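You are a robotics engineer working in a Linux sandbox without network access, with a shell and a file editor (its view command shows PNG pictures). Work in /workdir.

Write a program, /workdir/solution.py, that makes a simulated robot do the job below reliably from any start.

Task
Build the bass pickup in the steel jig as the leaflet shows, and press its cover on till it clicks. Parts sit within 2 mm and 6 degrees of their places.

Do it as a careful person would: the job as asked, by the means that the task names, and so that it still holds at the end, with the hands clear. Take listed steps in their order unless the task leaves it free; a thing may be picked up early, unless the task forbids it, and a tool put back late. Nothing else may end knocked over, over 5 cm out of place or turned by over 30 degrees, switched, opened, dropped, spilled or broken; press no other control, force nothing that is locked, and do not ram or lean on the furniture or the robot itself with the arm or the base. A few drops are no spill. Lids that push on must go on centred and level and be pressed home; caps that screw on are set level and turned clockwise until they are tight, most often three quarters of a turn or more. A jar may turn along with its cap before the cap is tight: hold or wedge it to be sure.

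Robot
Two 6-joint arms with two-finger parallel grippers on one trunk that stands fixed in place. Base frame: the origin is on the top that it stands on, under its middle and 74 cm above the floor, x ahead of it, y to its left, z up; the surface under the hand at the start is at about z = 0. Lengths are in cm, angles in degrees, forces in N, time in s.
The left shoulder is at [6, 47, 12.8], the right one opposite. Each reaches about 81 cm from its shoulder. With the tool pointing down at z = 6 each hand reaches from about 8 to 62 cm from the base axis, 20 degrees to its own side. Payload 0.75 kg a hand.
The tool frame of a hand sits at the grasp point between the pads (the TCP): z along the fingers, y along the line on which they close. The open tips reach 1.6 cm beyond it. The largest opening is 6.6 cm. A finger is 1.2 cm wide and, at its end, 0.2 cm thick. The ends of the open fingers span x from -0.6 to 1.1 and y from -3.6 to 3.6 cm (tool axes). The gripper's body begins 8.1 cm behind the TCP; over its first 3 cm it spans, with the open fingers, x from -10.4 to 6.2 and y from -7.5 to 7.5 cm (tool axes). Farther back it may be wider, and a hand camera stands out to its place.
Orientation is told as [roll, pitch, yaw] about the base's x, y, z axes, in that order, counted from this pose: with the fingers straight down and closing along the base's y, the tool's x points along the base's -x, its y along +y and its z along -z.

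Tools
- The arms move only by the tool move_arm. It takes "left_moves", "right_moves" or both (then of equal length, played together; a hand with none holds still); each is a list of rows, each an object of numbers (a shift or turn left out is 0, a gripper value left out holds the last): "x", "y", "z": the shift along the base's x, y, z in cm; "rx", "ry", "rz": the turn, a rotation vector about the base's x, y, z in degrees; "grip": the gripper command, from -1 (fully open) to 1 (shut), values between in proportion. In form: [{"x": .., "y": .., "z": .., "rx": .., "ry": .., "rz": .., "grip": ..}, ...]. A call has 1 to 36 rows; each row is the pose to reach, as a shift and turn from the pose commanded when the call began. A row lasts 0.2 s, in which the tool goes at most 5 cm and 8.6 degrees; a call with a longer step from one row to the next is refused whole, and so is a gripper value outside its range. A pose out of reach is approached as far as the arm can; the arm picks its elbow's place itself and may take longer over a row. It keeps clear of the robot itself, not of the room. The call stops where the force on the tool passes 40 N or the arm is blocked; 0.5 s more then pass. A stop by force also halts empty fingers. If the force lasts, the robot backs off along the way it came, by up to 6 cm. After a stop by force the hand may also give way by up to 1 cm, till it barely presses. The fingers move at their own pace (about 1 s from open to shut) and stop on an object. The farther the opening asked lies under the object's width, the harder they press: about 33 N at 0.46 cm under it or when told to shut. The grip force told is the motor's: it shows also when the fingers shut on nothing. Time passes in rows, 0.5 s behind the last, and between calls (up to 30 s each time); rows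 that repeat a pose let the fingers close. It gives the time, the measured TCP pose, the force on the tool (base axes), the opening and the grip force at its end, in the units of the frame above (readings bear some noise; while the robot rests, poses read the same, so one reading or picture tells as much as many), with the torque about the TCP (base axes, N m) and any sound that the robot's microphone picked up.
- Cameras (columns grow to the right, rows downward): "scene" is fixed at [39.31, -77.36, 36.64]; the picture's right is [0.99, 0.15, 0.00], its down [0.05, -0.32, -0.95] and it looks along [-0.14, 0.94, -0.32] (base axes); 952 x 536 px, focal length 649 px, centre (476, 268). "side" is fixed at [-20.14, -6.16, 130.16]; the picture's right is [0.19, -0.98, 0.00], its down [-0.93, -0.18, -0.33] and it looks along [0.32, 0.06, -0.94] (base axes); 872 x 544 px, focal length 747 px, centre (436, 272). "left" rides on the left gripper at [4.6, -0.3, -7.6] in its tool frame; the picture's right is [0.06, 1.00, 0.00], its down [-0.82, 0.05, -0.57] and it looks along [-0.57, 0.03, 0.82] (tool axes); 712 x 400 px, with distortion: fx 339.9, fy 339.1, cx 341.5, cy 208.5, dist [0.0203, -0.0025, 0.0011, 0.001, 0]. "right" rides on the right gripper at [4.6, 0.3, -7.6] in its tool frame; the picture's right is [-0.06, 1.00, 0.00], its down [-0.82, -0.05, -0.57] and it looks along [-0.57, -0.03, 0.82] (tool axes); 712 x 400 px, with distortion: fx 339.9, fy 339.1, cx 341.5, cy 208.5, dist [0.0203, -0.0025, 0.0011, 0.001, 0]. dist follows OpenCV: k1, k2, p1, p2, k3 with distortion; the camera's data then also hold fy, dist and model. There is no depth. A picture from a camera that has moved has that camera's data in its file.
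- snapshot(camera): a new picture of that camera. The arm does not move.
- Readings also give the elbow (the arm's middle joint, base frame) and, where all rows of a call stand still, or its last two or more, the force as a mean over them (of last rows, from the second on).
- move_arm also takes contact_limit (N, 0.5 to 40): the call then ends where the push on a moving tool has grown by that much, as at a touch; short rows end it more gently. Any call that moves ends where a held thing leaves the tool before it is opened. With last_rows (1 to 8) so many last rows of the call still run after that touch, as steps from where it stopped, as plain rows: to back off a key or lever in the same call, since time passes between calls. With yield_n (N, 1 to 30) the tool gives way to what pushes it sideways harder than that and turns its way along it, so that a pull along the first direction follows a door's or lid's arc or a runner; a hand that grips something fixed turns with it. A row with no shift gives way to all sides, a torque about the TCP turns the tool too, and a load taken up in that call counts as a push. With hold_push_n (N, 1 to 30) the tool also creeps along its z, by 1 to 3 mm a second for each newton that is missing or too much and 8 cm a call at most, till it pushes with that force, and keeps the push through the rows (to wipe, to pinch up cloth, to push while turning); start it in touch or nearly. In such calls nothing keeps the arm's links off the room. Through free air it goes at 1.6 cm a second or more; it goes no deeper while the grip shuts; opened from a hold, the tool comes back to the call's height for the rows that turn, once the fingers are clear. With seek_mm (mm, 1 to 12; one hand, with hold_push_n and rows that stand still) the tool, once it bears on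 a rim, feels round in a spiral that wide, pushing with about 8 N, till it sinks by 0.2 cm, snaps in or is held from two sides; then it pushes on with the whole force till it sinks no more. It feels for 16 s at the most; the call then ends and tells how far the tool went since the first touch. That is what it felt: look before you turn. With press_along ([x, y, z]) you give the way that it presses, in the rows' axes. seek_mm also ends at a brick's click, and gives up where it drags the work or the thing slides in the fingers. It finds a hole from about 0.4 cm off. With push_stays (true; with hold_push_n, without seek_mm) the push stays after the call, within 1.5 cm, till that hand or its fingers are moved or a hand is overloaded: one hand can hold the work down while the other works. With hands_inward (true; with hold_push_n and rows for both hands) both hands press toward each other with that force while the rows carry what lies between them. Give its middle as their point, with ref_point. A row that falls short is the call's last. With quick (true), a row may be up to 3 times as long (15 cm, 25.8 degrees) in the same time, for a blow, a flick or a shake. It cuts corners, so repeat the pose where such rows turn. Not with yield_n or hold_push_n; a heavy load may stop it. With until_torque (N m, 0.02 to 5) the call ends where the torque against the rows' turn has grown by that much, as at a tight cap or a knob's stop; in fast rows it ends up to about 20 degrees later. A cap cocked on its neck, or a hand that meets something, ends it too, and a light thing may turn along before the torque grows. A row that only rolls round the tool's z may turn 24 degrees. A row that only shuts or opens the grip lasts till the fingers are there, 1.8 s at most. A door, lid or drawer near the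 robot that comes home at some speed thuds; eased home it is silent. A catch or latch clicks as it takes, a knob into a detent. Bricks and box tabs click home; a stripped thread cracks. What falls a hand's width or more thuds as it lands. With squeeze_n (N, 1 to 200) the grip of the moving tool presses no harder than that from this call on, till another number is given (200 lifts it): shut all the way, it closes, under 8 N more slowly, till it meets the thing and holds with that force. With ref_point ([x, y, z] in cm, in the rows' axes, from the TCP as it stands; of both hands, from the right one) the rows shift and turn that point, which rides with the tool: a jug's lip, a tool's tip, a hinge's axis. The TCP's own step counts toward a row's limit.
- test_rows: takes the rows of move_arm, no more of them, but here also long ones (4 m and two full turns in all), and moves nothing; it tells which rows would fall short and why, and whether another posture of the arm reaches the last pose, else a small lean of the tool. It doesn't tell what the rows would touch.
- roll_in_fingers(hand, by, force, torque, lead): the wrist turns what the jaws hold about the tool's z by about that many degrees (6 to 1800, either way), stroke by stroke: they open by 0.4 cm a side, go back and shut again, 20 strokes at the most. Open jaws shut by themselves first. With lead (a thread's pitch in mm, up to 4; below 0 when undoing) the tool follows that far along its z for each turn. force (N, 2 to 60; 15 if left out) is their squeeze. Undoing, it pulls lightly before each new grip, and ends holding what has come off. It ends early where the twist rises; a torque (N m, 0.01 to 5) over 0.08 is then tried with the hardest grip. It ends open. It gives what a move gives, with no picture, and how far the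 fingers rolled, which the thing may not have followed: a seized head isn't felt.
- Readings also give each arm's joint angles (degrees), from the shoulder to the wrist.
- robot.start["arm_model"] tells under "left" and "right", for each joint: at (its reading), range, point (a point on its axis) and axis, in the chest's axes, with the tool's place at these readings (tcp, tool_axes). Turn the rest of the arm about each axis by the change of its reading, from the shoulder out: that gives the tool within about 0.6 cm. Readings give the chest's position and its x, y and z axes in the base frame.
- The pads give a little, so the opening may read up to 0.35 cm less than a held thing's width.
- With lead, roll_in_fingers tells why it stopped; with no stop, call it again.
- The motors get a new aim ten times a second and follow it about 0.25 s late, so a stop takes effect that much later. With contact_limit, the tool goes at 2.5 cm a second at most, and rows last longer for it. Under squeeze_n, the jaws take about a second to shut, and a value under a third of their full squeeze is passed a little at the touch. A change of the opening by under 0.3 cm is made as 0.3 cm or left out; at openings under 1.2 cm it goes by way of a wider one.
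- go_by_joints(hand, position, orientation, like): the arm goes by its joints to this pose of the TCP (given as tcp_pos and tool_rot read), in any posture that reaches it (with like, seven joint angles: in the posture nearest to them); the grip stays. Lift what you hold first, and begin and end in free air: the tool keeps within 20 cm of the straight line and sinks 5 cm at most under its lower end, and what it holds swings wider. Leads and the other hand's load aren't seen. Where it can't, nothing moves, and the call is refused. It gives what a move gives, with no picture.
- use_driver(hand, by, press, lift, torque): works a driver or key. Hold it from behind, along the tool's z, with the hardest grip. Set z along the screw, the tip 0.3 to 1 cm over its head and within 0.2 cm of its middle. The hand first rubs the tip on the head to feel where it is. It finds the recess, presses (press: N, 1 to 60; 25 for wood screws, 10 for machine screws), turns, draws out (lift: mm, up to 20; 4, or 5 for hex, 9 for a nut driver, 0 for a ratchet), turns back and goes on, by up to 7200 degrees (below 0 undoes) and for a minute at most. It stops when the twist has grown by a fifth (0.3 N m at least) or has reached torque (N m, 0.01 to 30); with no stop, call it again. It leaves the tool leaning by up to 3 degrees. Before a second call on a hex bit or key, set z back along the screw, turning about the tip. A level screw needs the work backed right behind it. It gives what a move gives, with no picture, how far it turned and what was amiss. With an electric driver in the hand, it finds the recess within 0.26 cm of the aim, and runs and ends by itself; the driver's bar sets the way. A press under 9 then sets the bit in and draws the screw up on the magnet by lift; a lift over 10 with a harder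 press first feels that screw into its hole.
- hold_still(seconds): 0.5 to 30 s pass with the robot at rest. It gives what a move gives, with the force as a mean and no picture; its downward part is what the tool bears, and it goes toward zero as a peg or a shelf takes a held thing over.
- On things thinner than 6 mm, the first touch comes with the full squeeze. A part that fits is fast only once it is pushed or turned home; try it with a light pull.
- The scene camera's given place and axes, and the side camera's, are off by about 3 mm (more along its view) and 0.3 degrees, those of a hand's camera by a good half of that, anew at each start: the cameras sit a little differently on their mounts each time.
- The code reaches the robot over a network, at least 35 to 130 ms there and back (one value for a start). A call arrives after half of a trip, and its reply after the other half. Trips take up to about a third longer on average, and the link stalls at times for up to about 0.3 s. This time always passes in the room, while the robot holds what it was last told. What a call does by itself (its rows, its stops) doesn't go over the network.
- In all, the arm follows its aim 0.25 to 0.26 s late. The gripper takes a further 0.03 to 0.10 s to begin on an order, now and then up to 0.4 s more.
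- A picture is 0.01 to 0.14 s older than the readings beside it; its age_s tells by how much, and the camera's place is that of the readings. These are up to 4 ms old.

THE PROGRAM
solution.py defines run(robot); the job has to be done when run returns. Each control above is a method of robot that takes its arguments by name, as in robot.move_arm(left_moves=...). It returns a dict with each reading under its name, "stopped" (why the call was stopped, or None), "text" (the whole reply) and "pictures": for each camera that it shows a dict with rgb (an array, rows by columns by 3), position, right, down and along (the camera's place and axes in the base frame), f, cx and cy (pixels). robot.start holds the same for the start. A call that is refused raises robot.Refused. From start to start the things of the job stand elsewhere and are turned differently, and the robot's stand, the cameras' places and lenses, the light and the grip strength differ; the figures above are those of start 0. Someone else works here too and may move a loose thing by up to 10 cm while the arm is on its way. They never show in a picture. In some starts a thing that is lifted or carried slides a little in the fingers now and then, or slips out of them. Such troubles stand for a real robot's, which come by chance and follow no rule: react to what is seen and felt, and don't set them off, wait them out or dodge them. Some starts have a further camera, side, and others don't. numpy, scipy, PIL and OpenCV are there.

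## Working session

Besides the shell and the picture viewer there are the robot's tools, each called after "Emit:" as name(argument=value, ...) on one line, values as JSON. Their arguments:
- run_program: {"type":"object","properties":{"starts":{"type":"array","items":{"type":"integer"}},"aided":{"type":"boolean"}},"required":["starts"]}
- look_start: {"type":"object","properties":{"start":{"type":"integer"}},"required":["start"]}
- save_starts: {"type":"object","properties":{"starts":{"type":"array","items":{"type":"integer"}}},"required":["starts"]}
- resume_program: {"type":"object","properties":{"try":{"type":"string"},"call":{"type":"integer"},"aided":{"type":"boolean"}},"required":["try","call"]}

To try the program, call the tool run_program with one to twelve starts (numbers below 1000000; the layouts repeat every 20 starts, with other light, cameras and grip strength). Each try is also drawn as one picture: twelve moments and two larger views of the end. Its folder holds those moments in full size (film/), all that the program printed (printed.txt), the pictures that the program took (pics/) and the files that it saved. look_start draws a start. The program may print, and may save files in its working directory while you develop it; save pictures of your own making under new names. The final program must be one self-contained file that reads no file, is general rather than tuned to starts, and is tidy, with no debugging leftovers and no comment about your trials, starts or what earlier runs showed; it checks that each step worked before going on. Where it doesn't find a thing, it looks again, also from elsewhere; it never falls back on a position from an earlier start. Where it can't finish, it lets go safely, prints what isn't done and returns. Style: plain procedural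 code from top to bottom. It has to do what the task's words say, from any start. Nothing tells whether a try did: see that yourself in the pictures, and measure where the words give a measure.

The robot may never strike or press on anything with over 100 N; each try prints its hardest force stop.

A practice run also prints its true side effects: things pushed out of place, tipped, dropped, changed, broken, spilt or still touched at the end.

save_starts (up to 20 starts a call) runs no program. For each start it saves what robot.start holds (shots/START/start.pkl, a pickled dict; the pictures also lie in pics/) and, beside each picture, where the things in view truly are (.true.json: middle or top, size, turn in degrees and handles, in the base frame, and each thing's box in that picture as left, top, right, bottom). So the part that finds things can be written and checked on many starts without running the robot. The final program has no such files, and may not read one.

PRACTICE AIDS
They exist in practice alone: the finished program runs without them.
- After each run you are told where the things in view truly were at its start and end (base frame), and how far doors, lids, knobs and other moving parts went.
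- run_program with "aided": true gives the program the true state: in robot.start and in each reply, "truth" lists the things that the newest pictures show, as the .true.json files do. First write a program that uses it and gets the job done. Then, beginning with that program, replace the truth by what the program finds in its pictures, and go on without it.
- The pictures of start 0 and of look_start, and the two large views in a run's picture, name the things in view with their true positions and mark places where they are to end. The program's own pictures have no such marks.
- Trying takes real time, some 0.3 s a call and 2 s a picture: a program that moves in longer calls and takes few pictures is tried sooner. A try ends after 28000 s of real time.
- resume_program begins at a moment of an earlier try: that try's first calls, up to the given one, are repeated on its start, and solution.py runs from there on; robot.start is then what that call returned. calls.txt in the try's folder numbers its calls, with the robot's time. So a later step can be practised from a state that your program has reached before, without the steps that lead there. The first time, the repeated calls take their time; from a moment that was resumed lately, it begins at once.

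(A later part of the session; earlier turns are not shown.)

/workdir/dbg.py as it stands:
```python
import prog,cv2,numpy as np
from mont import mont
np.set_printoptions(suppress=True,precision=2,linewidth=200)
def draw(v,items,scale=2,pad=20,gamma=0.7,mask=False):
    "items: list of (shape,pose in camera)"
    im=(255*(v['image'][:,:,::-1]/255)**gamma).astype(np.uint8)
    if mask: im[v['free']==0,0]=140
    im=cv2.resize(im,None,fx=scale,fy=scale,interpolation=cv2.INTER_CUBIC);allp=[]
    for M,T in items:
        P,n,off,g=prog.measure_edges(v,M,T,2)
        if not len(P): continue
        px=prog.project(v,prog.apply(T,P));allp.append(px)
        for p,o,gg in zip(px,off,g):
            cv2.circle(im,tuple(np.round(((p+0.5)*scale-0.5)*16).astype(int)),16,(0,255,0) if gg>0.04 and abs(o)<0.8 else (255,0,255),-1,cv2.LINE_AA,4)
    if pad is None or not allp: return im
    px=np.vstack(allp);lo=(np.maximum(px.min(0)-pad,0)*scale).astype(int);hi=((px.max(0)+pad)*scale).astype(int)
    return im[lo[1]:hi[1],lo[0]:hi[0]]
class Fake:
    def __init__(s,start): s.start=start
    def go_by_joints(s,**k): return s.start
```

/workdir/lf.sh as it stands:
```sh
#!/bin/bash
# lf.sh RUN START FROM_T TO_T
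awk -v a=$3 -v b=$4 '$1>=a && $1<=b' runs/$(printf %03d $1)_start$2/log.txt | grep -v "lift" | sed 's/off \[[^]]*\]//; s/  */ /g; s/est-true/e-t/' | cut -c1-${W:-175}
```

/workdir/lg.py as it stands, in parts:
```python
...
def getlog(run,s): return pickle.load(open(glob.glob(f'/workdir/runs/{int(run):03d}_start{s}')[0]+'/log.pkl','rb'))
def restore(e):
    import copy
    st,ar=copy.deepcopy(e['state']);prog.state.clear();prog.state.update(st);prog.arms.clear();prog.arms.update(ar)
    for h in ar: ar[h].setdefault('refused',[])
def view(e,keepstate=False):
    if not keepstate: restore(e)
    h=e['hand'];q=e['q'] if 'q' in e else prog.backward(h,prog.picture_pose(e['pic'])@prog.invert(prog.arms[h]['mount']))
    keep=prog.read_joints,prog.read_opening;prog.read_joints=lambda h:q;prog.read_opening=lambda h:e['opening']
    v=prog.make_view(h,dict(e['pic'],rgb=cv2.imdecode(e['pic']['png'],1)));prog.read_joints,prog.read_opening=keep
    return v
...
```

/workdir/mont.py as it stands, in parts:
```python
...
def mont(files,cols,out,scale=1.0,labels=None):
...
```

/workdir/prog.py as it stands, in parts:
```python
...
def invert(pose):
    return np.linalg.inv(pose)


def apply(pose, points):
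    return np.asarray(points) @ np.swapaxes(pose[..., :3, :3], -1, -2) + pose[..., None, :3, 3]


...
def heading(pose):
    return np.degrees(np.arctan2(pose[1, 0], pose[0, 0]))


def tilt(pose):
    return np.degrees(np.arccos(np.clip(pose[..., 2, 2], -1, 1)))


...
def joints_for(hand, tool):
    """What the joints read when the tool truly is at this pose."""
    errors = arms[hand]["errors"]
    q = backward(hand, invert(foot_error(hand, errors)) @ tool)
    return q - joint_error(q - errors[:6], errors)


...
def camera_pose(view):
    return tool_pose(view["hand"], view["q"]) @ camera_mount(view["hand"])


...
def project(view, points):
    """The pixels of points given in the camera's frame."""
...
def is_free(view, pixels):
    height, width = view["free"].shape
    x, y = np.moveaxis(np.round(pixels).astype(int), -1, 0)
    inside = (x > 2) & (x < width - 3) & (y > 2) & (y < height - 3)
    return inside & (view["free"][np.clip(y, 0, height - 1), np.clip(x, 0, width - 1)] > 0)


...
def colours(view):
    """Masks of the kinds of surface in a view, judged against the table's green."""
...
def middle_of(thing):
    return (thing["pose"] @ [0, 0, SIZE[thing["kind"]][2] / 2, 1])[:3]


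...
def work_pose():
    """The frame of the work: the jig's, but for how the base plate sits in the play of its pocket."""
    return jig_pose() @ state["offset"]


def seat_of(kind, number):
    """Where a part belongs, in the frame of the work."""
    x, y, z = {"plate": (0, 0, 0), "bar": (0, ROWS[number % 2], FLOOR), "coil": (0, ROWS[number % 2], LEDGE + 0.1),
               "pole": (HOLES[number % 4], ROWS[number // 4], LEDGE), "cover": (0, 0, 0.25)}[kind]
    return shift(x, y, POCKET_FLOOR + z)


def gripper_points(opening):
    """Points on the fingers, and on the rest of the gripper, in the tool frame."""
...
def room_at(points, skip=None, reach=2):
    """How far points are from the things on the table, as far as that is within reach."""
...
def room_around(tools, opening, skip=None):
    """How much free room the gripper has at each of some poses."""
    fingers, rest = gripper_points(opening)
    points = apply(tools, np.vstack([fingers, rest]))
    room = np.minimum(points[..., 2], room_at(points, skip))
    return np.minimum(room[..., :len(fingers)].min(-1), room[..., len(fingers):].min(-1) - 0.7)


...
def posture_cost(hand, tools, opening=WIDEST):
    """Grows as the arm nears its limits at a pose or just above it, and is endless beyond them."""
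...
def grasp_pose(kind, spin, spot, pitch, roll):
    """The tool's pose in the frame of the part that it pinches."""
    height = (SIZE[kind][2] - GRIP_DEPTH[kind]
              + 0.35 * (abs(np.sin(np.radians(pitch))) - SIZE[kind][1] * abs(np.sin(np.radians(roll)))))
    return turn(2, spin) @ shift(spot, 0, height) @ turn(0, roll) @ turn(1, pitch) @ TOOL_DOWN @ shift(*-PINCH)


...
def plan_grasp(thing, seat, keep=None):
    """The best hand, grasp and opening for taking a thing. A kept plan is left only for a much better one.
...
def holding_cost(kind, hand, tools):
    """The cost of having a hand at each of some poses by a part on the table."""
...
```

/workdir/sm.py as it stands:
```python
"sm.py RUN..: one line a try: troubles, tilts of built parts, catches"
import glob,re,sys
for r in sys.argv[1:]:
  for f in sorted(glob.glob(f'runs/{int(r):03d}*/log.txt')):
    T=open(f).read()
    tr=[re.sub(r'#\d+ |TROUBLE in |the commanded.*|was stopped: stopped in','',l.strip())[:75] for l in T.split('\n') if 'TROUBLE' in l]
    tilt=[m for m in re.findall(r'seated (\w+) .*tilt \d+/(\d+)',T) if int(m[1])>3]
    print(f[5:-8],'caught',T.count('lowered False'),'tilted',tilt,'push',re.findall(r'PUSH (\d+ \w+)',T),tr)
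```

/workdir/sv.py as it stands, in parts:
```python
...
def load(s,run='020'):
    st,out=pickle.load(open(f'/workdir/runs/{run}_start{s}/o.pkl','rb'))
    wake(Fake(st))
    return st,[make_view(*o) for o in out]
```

```bash
cd /workdir; python3 sm.py 62
```

```text
062_start152 caught 0 tilted [] push ['22 snap'] []
062_start153 caught 1 tilted [] push ['22 snap'] ['142 v24 send the left arm  row 7 (left hand): the held thing left the tool;']
062_start154 caught 1 tilted [] push ['22 snap'] []
062_start155 caught 1 tilted [] push ['22 snap'] []
062_start156 caught 0 tilted [] push ['22 snap'] ['288 v57 send the left arm was stopped: it fell short', '401 v76 send the left arm  row 6 (left hand): the held thing left the tool;']
062_start157 caught 0 tilted [] push ['22 snap'] []
062_start158 caught 0 tilted [] push ['22 snap'] []
062_start159 caught 0 tilted [] push [] []
062_start160 caught 0 tilted [] push ['22 snap'] []
062_start161 caught 1 tilted [] push ['22 snap'] ['377 v64 approach the pole is not where it was']
062_start162 caught 0 tilted [] push ['22 snap'] []
062_start163 caught 0 tilted [] push ['22 snap'] []
```

```bash
cd /workdir; grep -n "survey\|PART pole\|again\|searched\|over jig\|place" runs/062_start159/log.txt | tail -48 | cut -c1-330; W=220 ./lf.sh 62 156 270 300
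```

```text
226: 825 #435 v128   again 0.02 lying pole [31.02 -1.99  0.48] sh 0.00/0 | est-true [ 0.3 -0.6 -0. ] tilt 0/90
227: 828 #437 v129   again 0.03 lying pole [30.99 -2.01  0.47] sh 0.00/0 | est-true [ 0.3 -0.6 -0. ] tilt 0/90
228: 832 #439 v130   again 0.00 lying pole [30.99 -2.    0.47] sh 0.00/0 | est-true [ 0.3 -0.6 -0. ] tilt 0/90
229: 835 #441 v131   again 0.02 lying pole [30.98 -2.01  0.49] sh 0.00/0 | est-true [ 0.3 -0.6 -0. ] tilt 0/90
232: 841 #445 v131  place lying pole [31. -2.] 30
234: 860 #451 v131 PART pole 7
235: 872 #455 v132   again 0.11 lying pole [31.03 -1.9   0.48] sh 0.00/0 | est-true [ 0.3 -0.6 -0. ] tilt 0/90
236: 875 #457 v133   again 0.03 lying pole [31.01 -1.91  0.48] sh 0.00/0 | est-true [ 0.3 -0.6 -0. ] tilt 0/90
237: 878 #459 v134   again 0.02 lying pole [30.99 -1.91  0.49] sh 0.00/0 | est-true [ 0.3 -0.6 -0. ] tilt 0/90
240: 884 #463 v134  place lying pole [31. -2.] 30
242: 903 #469 v134 PART pole 7
243: 914 #473 v135   again 0.19 lying pole [31.14 -1.87  0.48] sh 0.00/0 | est-true [ 0.3 -0.7 -0. ] tilt 0/90
244: 917 #475 v136   again 0.02 lying pole [31.12 -1.88  0.48] sh 0.00/0 | est-true [ 0.3 -0.7 -0. ] tilt 0/90
245: 920 #477 v137   again 0.05 lying pole [31.09 -1.91  0.5 ] sh 0.00/0 | est-true [ 0.3 -0.7  0. ] tilt 0/90
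248: 927 #481 v137  place lying pole [31. -2.] 30
250: 945 #487 v137 PART pole 7
251: 957 #491 v138   again 0.08 lying pole [30.95 -1.94  0.48] sh 0.00/0 | est-true [ 0.3 -0.6 -0. ] tilt 0/90
252: 960 #493 v139   again 0.03 lying pole [30.92 -1.94  0.48] sh 0.00/0 | est-true [ 0.3 -0.6 -0. ] tilt 0/90
253: 963 #495 v140   again 0.03 lying pole [30.89 -1.94  0.5 ] sh 0.00/0 | est-true [ 0.3 -0.6 -0. ] tilt 0/90
256: 972 #501 v140  place lying pole [31. -2.] 30
258: 990 #507 v140 PART pole 7
259:1002 #511 v141   again 0.08 lying pole [30.99 -1.92  0.48] sh 0.00/0 | est-true [ 0.4 -0.6 -0. ] tilt 0/90
260:1005 #513 v142   again 0.03 lying pole [30.96 -1.93  0.48] sh 0.00/0 | est-true [ 0.4 -0.6 -0. ] tilt 0/90
261:1008 #515 v143   again 0.03 lying pole [30.94 -1.92  0.49] sh 0.00/0 | est-true [ 0.3 -0.6 -0. ] tilt 0/90
264:1016 #520 v143  place lying pole [31. -2.] 30
266:1034 #526 v143 PART pole 7
267:1046 #530 v144   again 0.14 lying pole [30.93 -1.88  0.48] sh 0.00/0 | est-true [ 0.3 -0.7 -0. ] tilt 0/90
268:1049 #532 v145   again 0.02 lying pole [30.91 -1.87  0.48] sh 0.00/0 | est-true [ 0.3 -0.7 -0. ] tilt 0/90
269:1052 #534 v146   again 0.04 lying pole [30.88 -1.88  0.5 ] sh 0.00/0 | est-true [ 0.3 -0.7 -0. ] tilt 0/90
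272:1060 #539 v146  place lying pole [31. -2.] 30
274:1078 #545 v146 PART pole 7
275:1090 #549 v147   again 0.12 lying pole [30.92 -1.91  0.48] sh 0.00/0 | est-true [ 0.3 -0.6 -0. ] tilt 0/90
276:1092 #551 v148   again 0.02 lying pole [30.9  -1.9   0.47] sh 0.00/0 | est-true [ 0.3 -0.6 -0. ] tilt 0/90
277:1096 #553 v149   again 0.01 lying pole [30.91 -1.91  0.48] sh 0.00/0 | est-true [ 0.3 -0.6 -0. ] tilt 0/90
278:1099 #555 v150   again 0.02 lying pole [30.89 -1.91  0.49] sh 0.00/0 | est-true [ 0.3 -0.6 -0. ] tilt 0/90
281:1105 #559 v150  place lying pole [31. -2.] 30
283:1124 #565 v150 PART pole 7
284:1135 #569 v151   again 0.20 lying pole [31.14 -1.86  0.48] sh 0.00/0 | est-true [ 0.3 -0.7 -0. ] tilt 0/90
285:1138 #571 v152   again 0.01 lying pole [31.14 -1.85  0.48] sh 0.00/0 | est-true [ 0.3 -0.7 -0. ] tilt 0/90
286:1141 #573 v153   again 0.02 lying pole [31.15 -1.84  0.48] sh 0.00/0 | est-true [ 0.4 -0.6 -0. ] tilt 0/90
287:1144 #575 v154   again 0.01 lying pole [31.14 -1.85  0.49] sh 0.00/0 | est-true [ 0.3 -0.6 -0. ] tilt 0/90
288:1147 #577 v155   again 0.01 lying pole [31.13 -1.84  0.49] sh 0.00/0 | est-true [ 0.3 -0.6 -0. ] tilt 0/90
291:1154 #581 v155  place lying pole [31. -2.] 30
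293:1172 #587 v155 PART pole 7
294:1184 #591 v156   again 0.04 lying pole [30.99 -1.96  0.48] sh 0.00/0 | est-true [ 0.4 -0.7 -0. ] tilt 0/90
295:1187 #593 v157   again 0.02 lying pole [30.98 -1.97  0.48] sh 0.00/0 | est-true [ 0.4 -0.7 -0. ] tilt 0/90
296:1190 #595 v158   again 0.02 lying pole [30.96 -1.96  0.49] sh 0.00/0 | est-true [ 0.4 -0.7 -0. ] tilt 0/90
299:1197 #599 v158  place lying pole [31. -2.] 30
 271 #149 v52 held mm [ 0. -0. -0.1] deg [ 0.9 -0.5 -0.3] sh 0.66/88 pinch [0.55 0.02 0.98] w 2.12
 277 #152 v53 held mm [-0.3 0.4 0.2] deg [1. 1.4 0. ] sh 0.76/88 pinch [ 0.55 -0. 0.98] w 2.12
 277 #152 v53 aim side 0.20 h 1.64 work [ 0.8 -1.5 0.5] sh 0.89/72 | e-t [-0. 0.2 0.2] tilt 4/6 F [1.0, -3.8, -1.7]
 279 #154 v54 held mm [-0. 0.1 0.1] deg [0.6 0.1 0. ] sh 0.80/88 pinch [ 0.55 -0. 0.97] w 2.12
 279 #154 v54 aim side 0.41 h 0.85 work [ 1.3 -1.6 0.3] sh 0.96/85 | e-t [-0. 0.2 0.1] tilt 3/5 F [-2.0, 9.2, 1.4]
 281 #155 v54 settle mm [-0.1 -0.5 0.8] [-0.1 -0.1 -0.1]
 281 #156 v55 held mm [ 0. 0.1 -0. ] deg [0.4 0. 0. ] sh 0.83/89 pinch [ 0.55 -0.01 0.97] w 2.12
 281 #156 v55 aim side 0.15 h 1.10 work [ 0.7 -1.3 0.5] sh 0.95/103 | e-t [0. 0.2 0.2] tilt 3/4 F [-1.1, 9.2, -1.9]
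 283 #158 v56 held mm [-0.1 0. 0.1] deg [ 0. 0.4 -0.1] sh 0.76/90 pinch [ 0.55 -0.01 0.97] w 2.12
 283 #158 v56 aim side 0.16 h 0.64 work [ 0.9 -1.5 0.4] sh 0.92/96 | e-t [0. 0.2 0.1] tilt 3/4 F [1.0, 5.6, 16.8]
 285 #159 v56 settle mm [-0.2 0.6 0.2] [ 0.4 0.1 -0.1]
 285 #160 v57 held mm [ 0. -0. -0.1] deg [-0. -0.1 0. ] sh 0.81/90 pinch [ 0.55 -0.01 0.97] w 2.12
 285 #160 v57 aim side 0.05 h 0.61 work [ 1.1 -1.5 0.4] sh 0.95/104 | e-t [0. 0.2 0.2] tilt 2/4 F [0.4, 4.0, -0.2]
 285 #161 v57 SHORT ["left hand out of reach, approached as far as the arm can: row 1 (row 1: the arm would meet the robot's body; short by 0.4 cm and 0.0 degrees)"] [array([ 77., 10., 115., 8., 35., 158.])] [array([14.3
 286 #162 v57 SHORT ["left hand out of reach, approached as far as the arm can: row 1 (row 1: the arm would meet the robot's body; short by 1.0 cm and 0.0 degrees)"] [array([ 77., 10., 115., 8., 35., 158.])] [array([14.3
 288 #163 v57 TROUBLE in send the left arm was stopped: it fell short
 288 #163 v57 place coil [25. 6.] -90
```

```bash
cd /workdir; cat > t78.py <<'E'
from lg import *
P=prog
np.set_printoptions(suppress=True,precision=2,linewidth=200)
L=getlog(62,159);ims=[];ks=[]
for k,e in enumerate(L):
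    if not e['truth'] or 'jig' not in e['state'][0]: continue
    T=e['truth']['things'] if isinstance(e['truth'],dict) else e['truth']
    for t in T:
        if t.get('name')=='pole piece' and np.hypot(t['centre'][0]-30.7,t['centre'][1]+1.3)<3:
            v=view(e);px=P.project(v,P.apply(P.invert(P.camera_pose(v)),[np.array(t['centre'])-[0.3,0,0]]))[0]
            fr=P.is_free(v,px[None])[0]
            print(k,e['by'],t['centre'],px.round(),fr)
            if fr:
                x,y=px.astype(int);im=np.pad(v['image'].astype(np.uint8),((50,50),(50,50),(0,0)));m=np.pad(P.colours(v)['polished'],50)
                a=im[y:y+100,x:x+100];b=a.copy();b[m[y:y+100,x:x+100]]=(255,0,255)
                ims.append(cv2.resize(np.hstack([a,b]),None,fx=2,fy=2,interpolation=cv2.INTER_NEAREST));ks.append(k)
mont(ims[:20],4,'/workdir/tmp/v.png',1,ks)
E
python3 t78.py
```

```text
114 approach [30.6, -1.3, 0.5] [325. 177.] True
115 approach [30.6, -1.3, 0.5] [321. 167.] True
116 approach [30.6, -1.3, 0.5] [325.  94.] True
117 approach [30.6, -1.3, 0.5] [319. 128.] True
118 approach [30.7, -1.3, 0.5] [324. 171.] True
119 approach [30.7, -1.3, 0.5] [318. 165.] True
120 approach [30.7, -1.3, 0.5] [328.  91.] True
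121 approach [30.7, -1.3, 0.5] [319. 130.] True
122 approach [30.6, -1.0, 0.5] [317. 175.] True
123 approach [30.6, -1.0, 0.5] [326.  96.] True
124 approach [30.6, -1.0, 0.5] [315. 129.] True
125 approach [30.8, -1.2, 0.5] [321. 170.] True
126 approach [30.8, -1.2, 0.5] [326.  91.] True
127 approach [30.8, -1.2, 0.5] [317. 132.] True
128 approach [30.7, -1.4, 0.5] [330. 176.] True
129 approach [30.7, -1.4, 0.5] [319. 167.] True
130 approach [30.7, -1.4, 0.5] [324.  95.] True
131 approach [30.7, -1.4, 0.5] [319. 133.] True
132 approach [30.7, -1.3, 0.5] [325. 180.] True
133 approach [30.7, -1.3, 0.5] [323.  96.] True
134 approach [30.7, -1.3, 0.5] [320. 134.] True
135 approach [30.8, -1.2, 0.5] [326. 176.] True
136 approach [30.8, -1.2, 0.5] [324.  90.] True
137 approach [30.8, -1.2, 0.5] [315. 131.] True
138 approach [30.6, -1.3, 0.5] [326. 179.] True
139 approach [30.6, -1.3, 0.5] [323.  95.] True
140 approach [30.6, -1.3, 0.5] [314. 133.] True
141 approach [30.6, -1.3, 0.5] [322. 177.] True
142 approach [30.6, -1.3, 0.5] [324.  95.] True
143 approach [30.6, -1.3, 0.5] [313. 135.] True
144 approach [30.6, -1.2, 0.5] [325. 177.] True
145 approach [30.6, -1.2, 0.5] [325.  95.] True
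146 approach [30.6, -1.2, 0.5] [317. 133.] True
147 approach [30.6, -1.3, 0.5] [322. 172.] True
148 approach [30.6, -1.3, 0.5] [315. 158.] True
149 approach [30.6, -1.3, 0.5] [329.  93.] True
150 approach [30.6, -1.3, 0.5] [317. 135.] True
151 approach [30.8, -1.2, 0.5] [323. 170.] True
152 approach [30.8, -1.2, 0.5] [325.  95.] True
153 approach [30.8, -1.2, 0.5] [323. 173.] True
154 approach [30.8, -1.2, 0.5] [323.  94.] True
155 approach [30.8, -1.2, 0.5] [318. 131.] True
156 approach [30.6, -1.3, 0.5] [323. 173.] True
157 approach [30.6, -1.3, 0.5] [327.  95.] True
158 approach [30.6, -1.3, 0.5] [315. 135.] True
```

View /workdir/tmp/v.png

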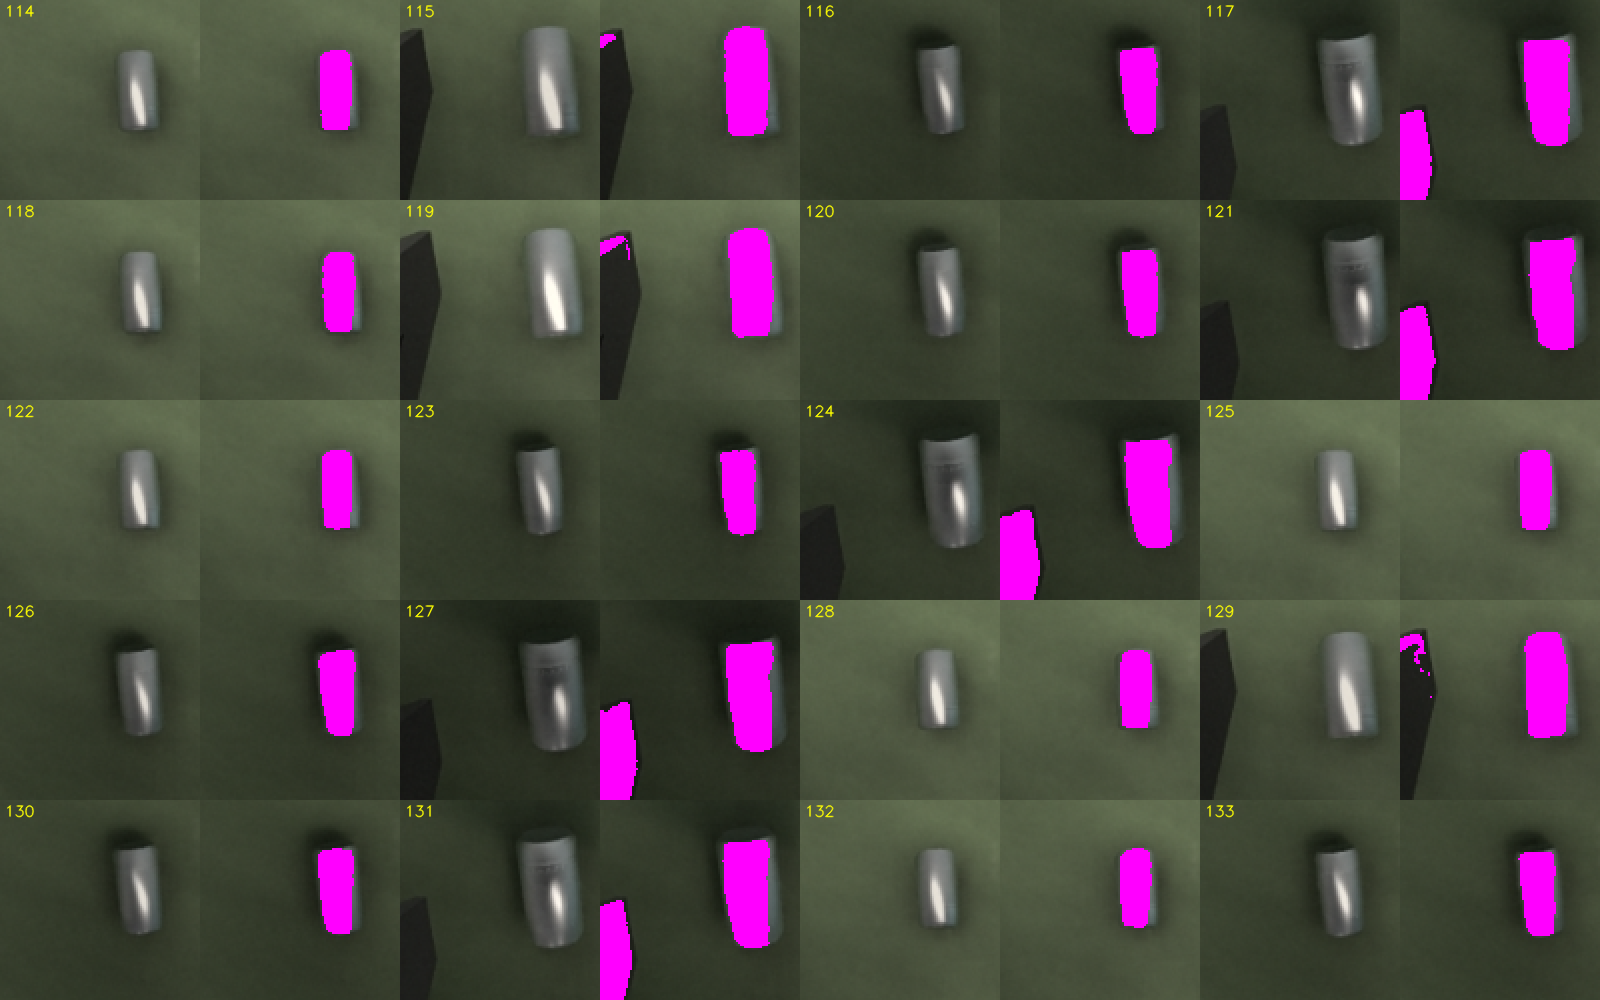

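```bash
cd /workdir; W=220 ./lf.sh 62 159 600 770; cat > t79.py <<'E'
from lg import *
P=prog
np.set_printoptions(suppress=True,precision=2,linewidth=200)
L=getlog(62,159)
for k in (118,119,120):
    restore(L[k]);print(k,'leaflet',P.state['leaflet'],'working',P.state['working'],[len(P.arms[h]['refused']) for h in P.SIDE])
    th=[t for t in P.state['things'] if t['kind']=='lying pole'][0];print(P.middle_of(th),P.heading(th['pose']))
    for h in P.SIDE:
      for spin in (0,180):
        for pitch in (36,24,0,-24):
            g=P.grasp_pose('lying pole',spin,0,pitch,0);T=(th['pose']@g)[None]
            print(h,spin,pitch,'room',P.room_around(T,2.05,th),'post',P.posture_cost(h,T),'hold',P.holding_cost('lying pole',h,T),P.joints_for(h,T).round())
E
python3 t79.py | head -40
```

```text
 601 #337 v110 aim side 0.06 h 0.27 top 0.79 0.00 work [-0.6 0.5 0.7] sh 0.70/241 | e-t [ 0.3 -0.5 0.1] tilt 0/0 F [-0.3, 0.7, 4.2]
 601 #337 v110 lowered True 0.20
 608 #341 v111 hole [ 0.9 -1.18] True
 608 #341 v111 PART pole 7
 617 #345 v112 again 0.02 lying pole [15.79 -8.52 0.59] sh 0.00/0 | e-t [ 0.2 -0.5 0.1] tilt 0/90
 619 #347 v113 again 0.04 lying pole [15.81 -8.52 0.62] sh 0.00/0 | e-t [ 0.2 -0.5 0.1] tilt 0/90
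 625 #350 v113 settle mm [-0.6 -0.1 -0.5] [0. 0.1 0.4]
 626 #351 v113 picked right w 0.8 pinch [0.02 0. 0.36] axis [ 0.21 0. -0.98] q [ 74. 13. 117. 8. 37. -9.]
 626 #351 v113 place lying pole [31. -2.] 30
 635 #353 v113 settle mm [ 0.8 -0.6 0. ] [-0.2 -0.2 -0.2]
 639 #355 v113 PART pole 7
 648 #359 v114 again 0.14 lying pole [30.91 -1.89 0.48] sh 0.00/0 | e-t [ 0.3 -0.6 -0. ] tilt 0/90
 650 #361 v115 again 0.02 lying pole [30.92 -1.88 0.48] sh 0.00/0 | e-t [ 0.3 -0.6 -0. ] tilt 0/90
 654 #363 v116 again 0.01 lying pole [30.92 -1.89 0.48] sh 0.00/0 | e-t [ 0.3 -0.6 -0. ] tilt 0/90
 657 #365 v117 again 0.03 lying pole [30.9 -1.9 0.49] sh 0.00/0 | e-t [ 0.3 -0.6 -0. ] tilt 0/90
 662 #368 v117 settle mm [ 0.4 0.2 -0.5] [ 0. -0. -0.2]
 664 #369 v117 picked right w 0.8 pinch [0.05 0. 0.28] axis [ 0. 0. -1.] q [ 61. 38. 73. 5. 68. -146.]
 664 #369 v117 place lying pole [31. -2.] 30
 678 #373 v117 settle mm [0.4 0.3 0.8] [-0.1 -0. 0. ]
 682 #375 v117 PART pole 7
 694 #379 v118 again 0.03 lying pole [31. -1.97 0.48] sh 0.00/0 | e-t [ 0.3 -0.7 -0. ] tilt 0/90
 697 #381 v119 again 0.01 lying pole [31. -1.96 0.48] sh 0.00/0 | e-t [ 0.3 -0.7 -0. ] tilt 0/90
 701 #383 v120 again 0.00 lying pole [31. -1.95 0.48] sh 0.00/0 | e-t [ 0.3 -0.7 -0. ] tilt 0/90
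 704 #385 v121 again 0.03 lying pole [30.97 -1.96 0.5 ] sh 0.00/0 | e-t [ 0.3 -0.7 -0. ] tilt 0/90
 708 #388 v121 settle mm [0.1 0.4 0.4] [ 0.3 -0.1 0. ]
 710 #389 v121 picked right w 0.8 pinch [0.03 0. 0.19] axis [ 0. 0. -1.] q [ 61. 38. 73. 5. 68. -146.]
 710 #389 v121 place lying pole [31. -2.] 30
 725 #393 v121 settle mm [-0.3 0.1 -0.1] [-0. -0.1 0. ]
 729 #395 v121 PART pole 7
 740 #399 v122 again 0.37 lying pole [30.94 -1.63 0.48] sh 0.00/0 | e-t [ 0.3 -0.6 -0. ] tilt 0/90
 743 #401 v123 again 0.01 lying pole [30.92 -1.63 0.48] sh 0.00/0 | e-t [ 0.3 -0.6 -0. ] tilt 0/90
 746 #403 v124 again 0.03 lying pole [30.89 -1.63 0.49] sh 0.00/0 | e-t [ 0.3 -0.6 -0. ] tilt 0/90
 751 #406 v124 settle mm [0.6 0.3 1.1] [-0.1 0. 0.1]
 752 #407 v124 picked right w 0.8 pinch [0.07 0. 0.12] axis [-0. 0. -1.] q [ 61. 38. 73. 5. 68. -146.]
 752 #407 v124 place lying pole [31. -2.] 30
 767 #411 v124 settle mm [-0. -0.9 0. ] [-0.3 0. -0.1]
118 leaflet (np.float64(38.25), np.float64(-20.5), np.float64(23.75)) working right [0, 0]
[31.   -2.    0.47] 29.999999999999996
left 0 36 room [-7.04] post [0.] hold [inf] [[49. 51. 57. 35. 84. 69.]]
left 0 24 room [-4.29] post [0.] hold [inf] [[53. 48. 58. 23. 81. 75.]]
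left 0 0 room [0.23] post [0.] hold [0.9] [[62. 46. 58. -1. 78. 91.]]
left 0 -24 room [0.18] post [0.] hold [1.12] [[ 71.  50.  54. -25.  85. 104.]]
left 180 36 room [0.15] post [0.84] hold [2.07] [[ 75.  55.  50. -35.  90. -71.]]
left 180 24 room [0.18] post [0.] hold [1.12] [[ 72.  51.  54. -25.  85. -75.]]
left 180 0 room [0.23] post [0.] hold [0.9] [[ 63.  46.  58.  -1.  78. -89.]]
left 180 -24 room [0.18] post [0.] hold [1.12] [[  54.   48.   58.   23.   81. -104.]]
right 0 36 room [-7.04] post [inf] hold [inf] [[ 54.  74.  11.  23. 126.  32.]]
right 0 24 room [-4.29] post [2.18] hold [inf] [[ 56.  62.  30.  16. 108.  29.]]
right 0 0 room [0.23] post [0.] hold [0.9] [[60. 39. 71.  5. 69. 31.]]
right 0 -24 room [0.18] post [0.] hold [1.12] [[ 66.  27.  95. -18.  38.  53.]]
right 180 36 room [0.15] post [0.] hold [1.23] [[ 70.  25. 106. -46.  29. -98.]]
right 180 24 room [0.18] post [0.] hold [1.12] [[  66.   27.   97.  -18.   38. -126.]]
right 180 0 room [0.23] post [0.] hold [0.9] [[  60.   38.   74.    5.   68. -148.]]
right 180 -24 room [0.18] post [0.91] hold [2.03] [[  56.   59.   35.   16.  106. -151.]]
119 leaflet (np.float64(38.25), np.float64(-20.5), np.float64(23.75)) working right [0, 0]
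[31.   -1.97  0.48] 27.851197067539456
left 0 36 room [-7.2] post [0.] hold [inf] [[49. 53. 54. 34. 86. 68.]]
left 0 24 room [-4.42] post [0.] hold [inf] [[53. 49. 57. 23. 82. 74.]]
left 0 0 room [0.23] post [0.] hold [0.9] [[62. 46. 59. -1. 78. 88.]]
left 0 -24 room [0.18] post [0.] hold [1.12] [[ 71.  49.  56. -25.  83. 103.]]
left 180 36 room [0.1] post [0.95] hold [inf] [[ 76.  53.  53. -36.  88. -71.]]
left 180 24 room [0.18] post [0.] hold [1.12] [[ 72.  50.  56. -25.  83. -77.]]
left 180 0 room [0.23] post [0.] hold [0.9] [[ 63.  46.  59.  -1.  78. -91.]]
left 180 -24 room [0.18] post [0.] hold [1.12] [[  54.   48.   57.   23.   82. -106.]]
right 0 36 room [-7.2] post [inf] hold [inf] [[ 54.  74.  11.  24. 125.  34.]]
right 0 24 room [-4.42] post [1.75] hold [inf] [[ 55.  62.  31.  17. 107.  31.]]
right 0 0 room [0.23] post [0.] hold [0.9] [[60. 39. 71.  5. 69. 34.]]
right 0 -24 room [0.18] post [0.] hold [1.12] [[ 66.  28.  95. -18.  40.  55.]]
right 180 36 room [0.1] post [0.] hold [inf] [[ 70.  25. 105. -46.  30. -96.]]
right 180 24 room [0.18] post [0.] hold [1.12] [[  67.   27.   96.  -19.   39. -123.]]
right 180 0 room [0.23] post [0.] hold [0.9] [[  60.   38.   73.    5.   68. -146.]]
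right 180 -24 room [0.18] post [0.78] hold [1.9] [[  56.   59.   36.   16.  105. -150.]]
120 leaflet (np.float64(38.25), np.float64(-20.5), np.float64(23.75)) working right [0, 0]
[31.   -1.96  0.48] 27.43357641629154
left 0 36 room [-7.23] post [0.] hold [inf] [[49. 53. 54. 34. 87. 68.]]
left 0 24 room [-4.45] post [0.] hold [inf] [[53. 49. 56. 23. 82. 73.]]
```

```bash
cd /workdir; cat > t79.py <<'E'
from lg import *
P=prog
np.set_printoptions(suppress=True,precision=2,linewidth=200)
L=getlog(62,159)
for k in (118,119,120):
    restore(L[k])
    th=[t for t in P.state['things'] if t['kind']=='lying pole'][0];print(k,P.middle_of(th),P.heading(th['pose']),P.tilt(th['pose']),[(t['kind'],P.middle_of(t)) for t in P.state['things']])
    g=P.grasp_pose('lying pole',180,0,36,0);T=(th['pose']@g)
    for op in (2.05,1.55,0.95):
        f,r=P.gripper_points(op);pf,pr=P.apply(T,f),P.apply(T,r)
        rf=np.minimum(pf[:,2],P.room_at(pf,th));rr=np.minimum(pr[:,2],P.room_at(pr,th))
        print('  ',op,rf.min().round(2),pf[rf.argmin()],(rr.min()-0.7).round(2),pr[rr.argmin()],r[rr.argmin()])
    print(P.plan_grasp(th,P.work_pose()@P.seat_of('pole',7))[1][:3,2])
E
python3 t79.py | head -40
```

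```text
118 [31.   -2.    0.47] 29.999999999999996 0.0 [('cover', array([ 29.86, -12.66,   2.2 ])), ('lying pole', array([31.  , -2.  ,  0.47]))]
   2.05 0.15 [31.17 -3.08  0.15] 0.25 [19.05 -0.24  5.55] [-4.3 -7.5 -8.1]
   1.55 0.15 [31.05 -2.87  0.15] 0.25 [19.05 -0.24  5.55] [-4.3 -7.5 -8.1]
   0.95 0.15 [30.9  -2.61  0.15] 0.25 [19.05 -0.24  5.55] [-4.3 -7.5 -8.1]
[ 0.59 -0.   -0.81]
119 [31.   -1.97  0.48] 27.851197067539456 0.0 [('cover', array([ 29.86, -12.66,   2.2 ])), ('lying pole', array([31.  , -1.97,  0.48]))]
   2.05 0.15 [31.13 -3.06  0.15] 0.1 [15.8  -5.47  2.71] [-10.5  -4.   -9.1]
   1.55 0.15 [31.01 -2.84  0.15] 0.1 [15.8  -5.47  2.71] [-10.5  -4.   -9.1]
   0.95 0.15 [30.87 -2.57  0.15] 0.1 [15.8  -5.47  2.71] [-10.5  -4.   -9.1]
[ 0.59 -0.   -0.81]
120 [31.   -1.96  0.48] 27.43357641629154 0.0 [('cover', array([ 29.86, -12.66,   2.2 ])), ('lying pole', array([31.  , -1.96,  0.48]))]
   2.05 0.15 [31.13 -3.04  0.15] 0.01 [15.78 -5.35  2.71] [-10.5  -4.   -9.1]
   1.55 0.15 [31.01 -2.82  0.15] 0.01 [15.78 -5.35  2.71] [-10.5  -4.   -9.1]
   0.95 0.15 [30.87 -2.56  0.15] 0.01 [15.78 -5.35  2.71] [-10.5  -4.   -9.1]
[ 0.  0. -1.]
```

```bash
cd /workdir; cat > t80.py <<'E'
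from lg import *
import glob
P=prog
np.set_printoptions(suppress=True,precision=2,linewidth=200)
L=getlog(62,156)
for k in range(52,60):
    e=L[k];a=e['state'][1]['left'];print(k,e['q'],a['command'],a['lead'],a['way'])
M=[]
for d in sorted(glob.glob('runs/0[456]*_start*')):
    s=int(d.split('start')[1])
    if s%20 not in (6,13,16): continue
    try: L=pickle.load(open(d+'/log.pkl','rb'))
    except: continue
    c=np.array([e['state'][1][e['hand']]['command'] for e in L if e['hand'] in P.SIDE]);print(d,np.sort(c[:,0])[-4:])
E
python3 t80.py; grep -h "SHORT" runs/0[456]*/log.txt | cut -c1-260
```

```text
52 [ 56.67  12.48 107.79  20.81  71.33  44.59] [ 56.78  11.89 107.35  21.1   71.25  44.54] [ 0.04  0.    0.25  0.26 -0.15 -0.16] [ 1. -1.  1. -1. -1.  1.]
53 [ 75.43   8.62 115.14  13.32  35.06 153.87] [ 75.62   7.62 114.88  13.45  35.17 154.13] [ 0.07  0.    0.18  0.22 -0.08 -0.04] [ 1. -0.  1. -1. -1.  1.]
54 [ 75.81   9.57 114.88  10.36  35.95 156.49] [ 76.03   9.55 114.05  10.56  35.69 156.46] [ 0.07  0.    0.18  0.22 -0.08 -0.04] [ 1.  1. -1. -1.  1.  1.]
55 [ 76.15   9.57 114.42   9.77  35.85 156.96] [ 76.35   8.78 113.52   9.95  35.78 156.95] [ 0.19 -0.   -0.32  0.2  -0.26 -0.03] [ 1.  0. -1. -1.  1.  1.]
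56 [ 76.3   10.37 114.48   9.34  34.63 157.18] [ 76.62  10.64 114.63   9.11  33.77 157.84] [ 0.19 -0.   -0.32  0.2  -0.26 -0.03] [ 1.  1.  1. -1. -1.  1.]
57 [ 76.63  10.3  114.52   8.38  34.77 158.37] [ 76.86   9.58 114.18   8.36  34.49 158.75] [ 0.3   0.    0.43 -0.22 -0.8   0.66] [ 1.  0. -1. -1.  1.  1.]
58 [69.79 22.83 76.02 24.59 91.76 64.8 ] [69.82 21.53 76.06 24.76 91.58 64.75] [-0.03  0.    0.48  0.06 -0.12  0.04] [ 1. -0.  1.  1. -1.  1.]
59 [ 58.1    9.89 110.13  19.69  42.39 -47.31] [ 57.99   8.82 109.91  19.66  42.53 -47.2 ] [-0.04  0.    0.35  0.03 -0.04  0.06] [-1. -0.  1. -1. -1. -1.]
runs/040_start46 [75.1  75.11 75.23 75.64]
runs/040_start53 [75.69 75.72 75.85 76.3 ]
runs/040_start56 [75.52 75.98 76.06 76.37]
runs/047_start106 [75.93 76.13 76.17 76.52]
runs/048_start113 [75.91 76.03 76.13 76.3 ]
runs/048_start116 [75.59 75.66 76.09 76.32]
runs/048_start126 [75.27 75.28 75.38 75.71]
runs/048_start133 [75.12 75.78 75.89 76.4 ]
runs/050_start46 [76.01 76.08 76.31 76.33]
runs/051_start53 [76.42 76.51 76.51 76.55]
runs/051_start56 [75.47 75.47 76.23 76.38]
runs/056_start146 [76.18 76.22 76.57 76.59]
runs/062_start153 [75.74 75.85 76.24 76.4 ]
runs/062_start156 [76.35 76.39 76.62 76.86]
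 340 #177 v57 SHORT ["left hand out of reach, approached as far as the arm can: row 4 (row 4: the arm would meet the robot's body; short by 0.8 cm and 1.0 degrees)"] [array([ 76.,  16., 103.,   2.,  48., 162.])] [array([16.46,  3.49,  5.77])]
 285 #161 v57 SHORT ["left hand out of reach, approached as far as the arm can: row 1 (row 1: the arm would meet the robot's body; short by 0.4 cm and 0.0 degrees)"] [array([ 77.,  10., 115.,   8.,  35., 158.])] [array([14.31,  4.84,  5.47])]
 286 #162 v57 SHORT ["left hand out of reach, approached as far as the arm can: row 1 (row 1: the arm would meet the robot's body; short by 1.0 cm and 0.0 degrees)"] [array([ 77.,  10., 115.,   8.,  35., 158.])] [array([14.31,  4.81,  5.47])]
```

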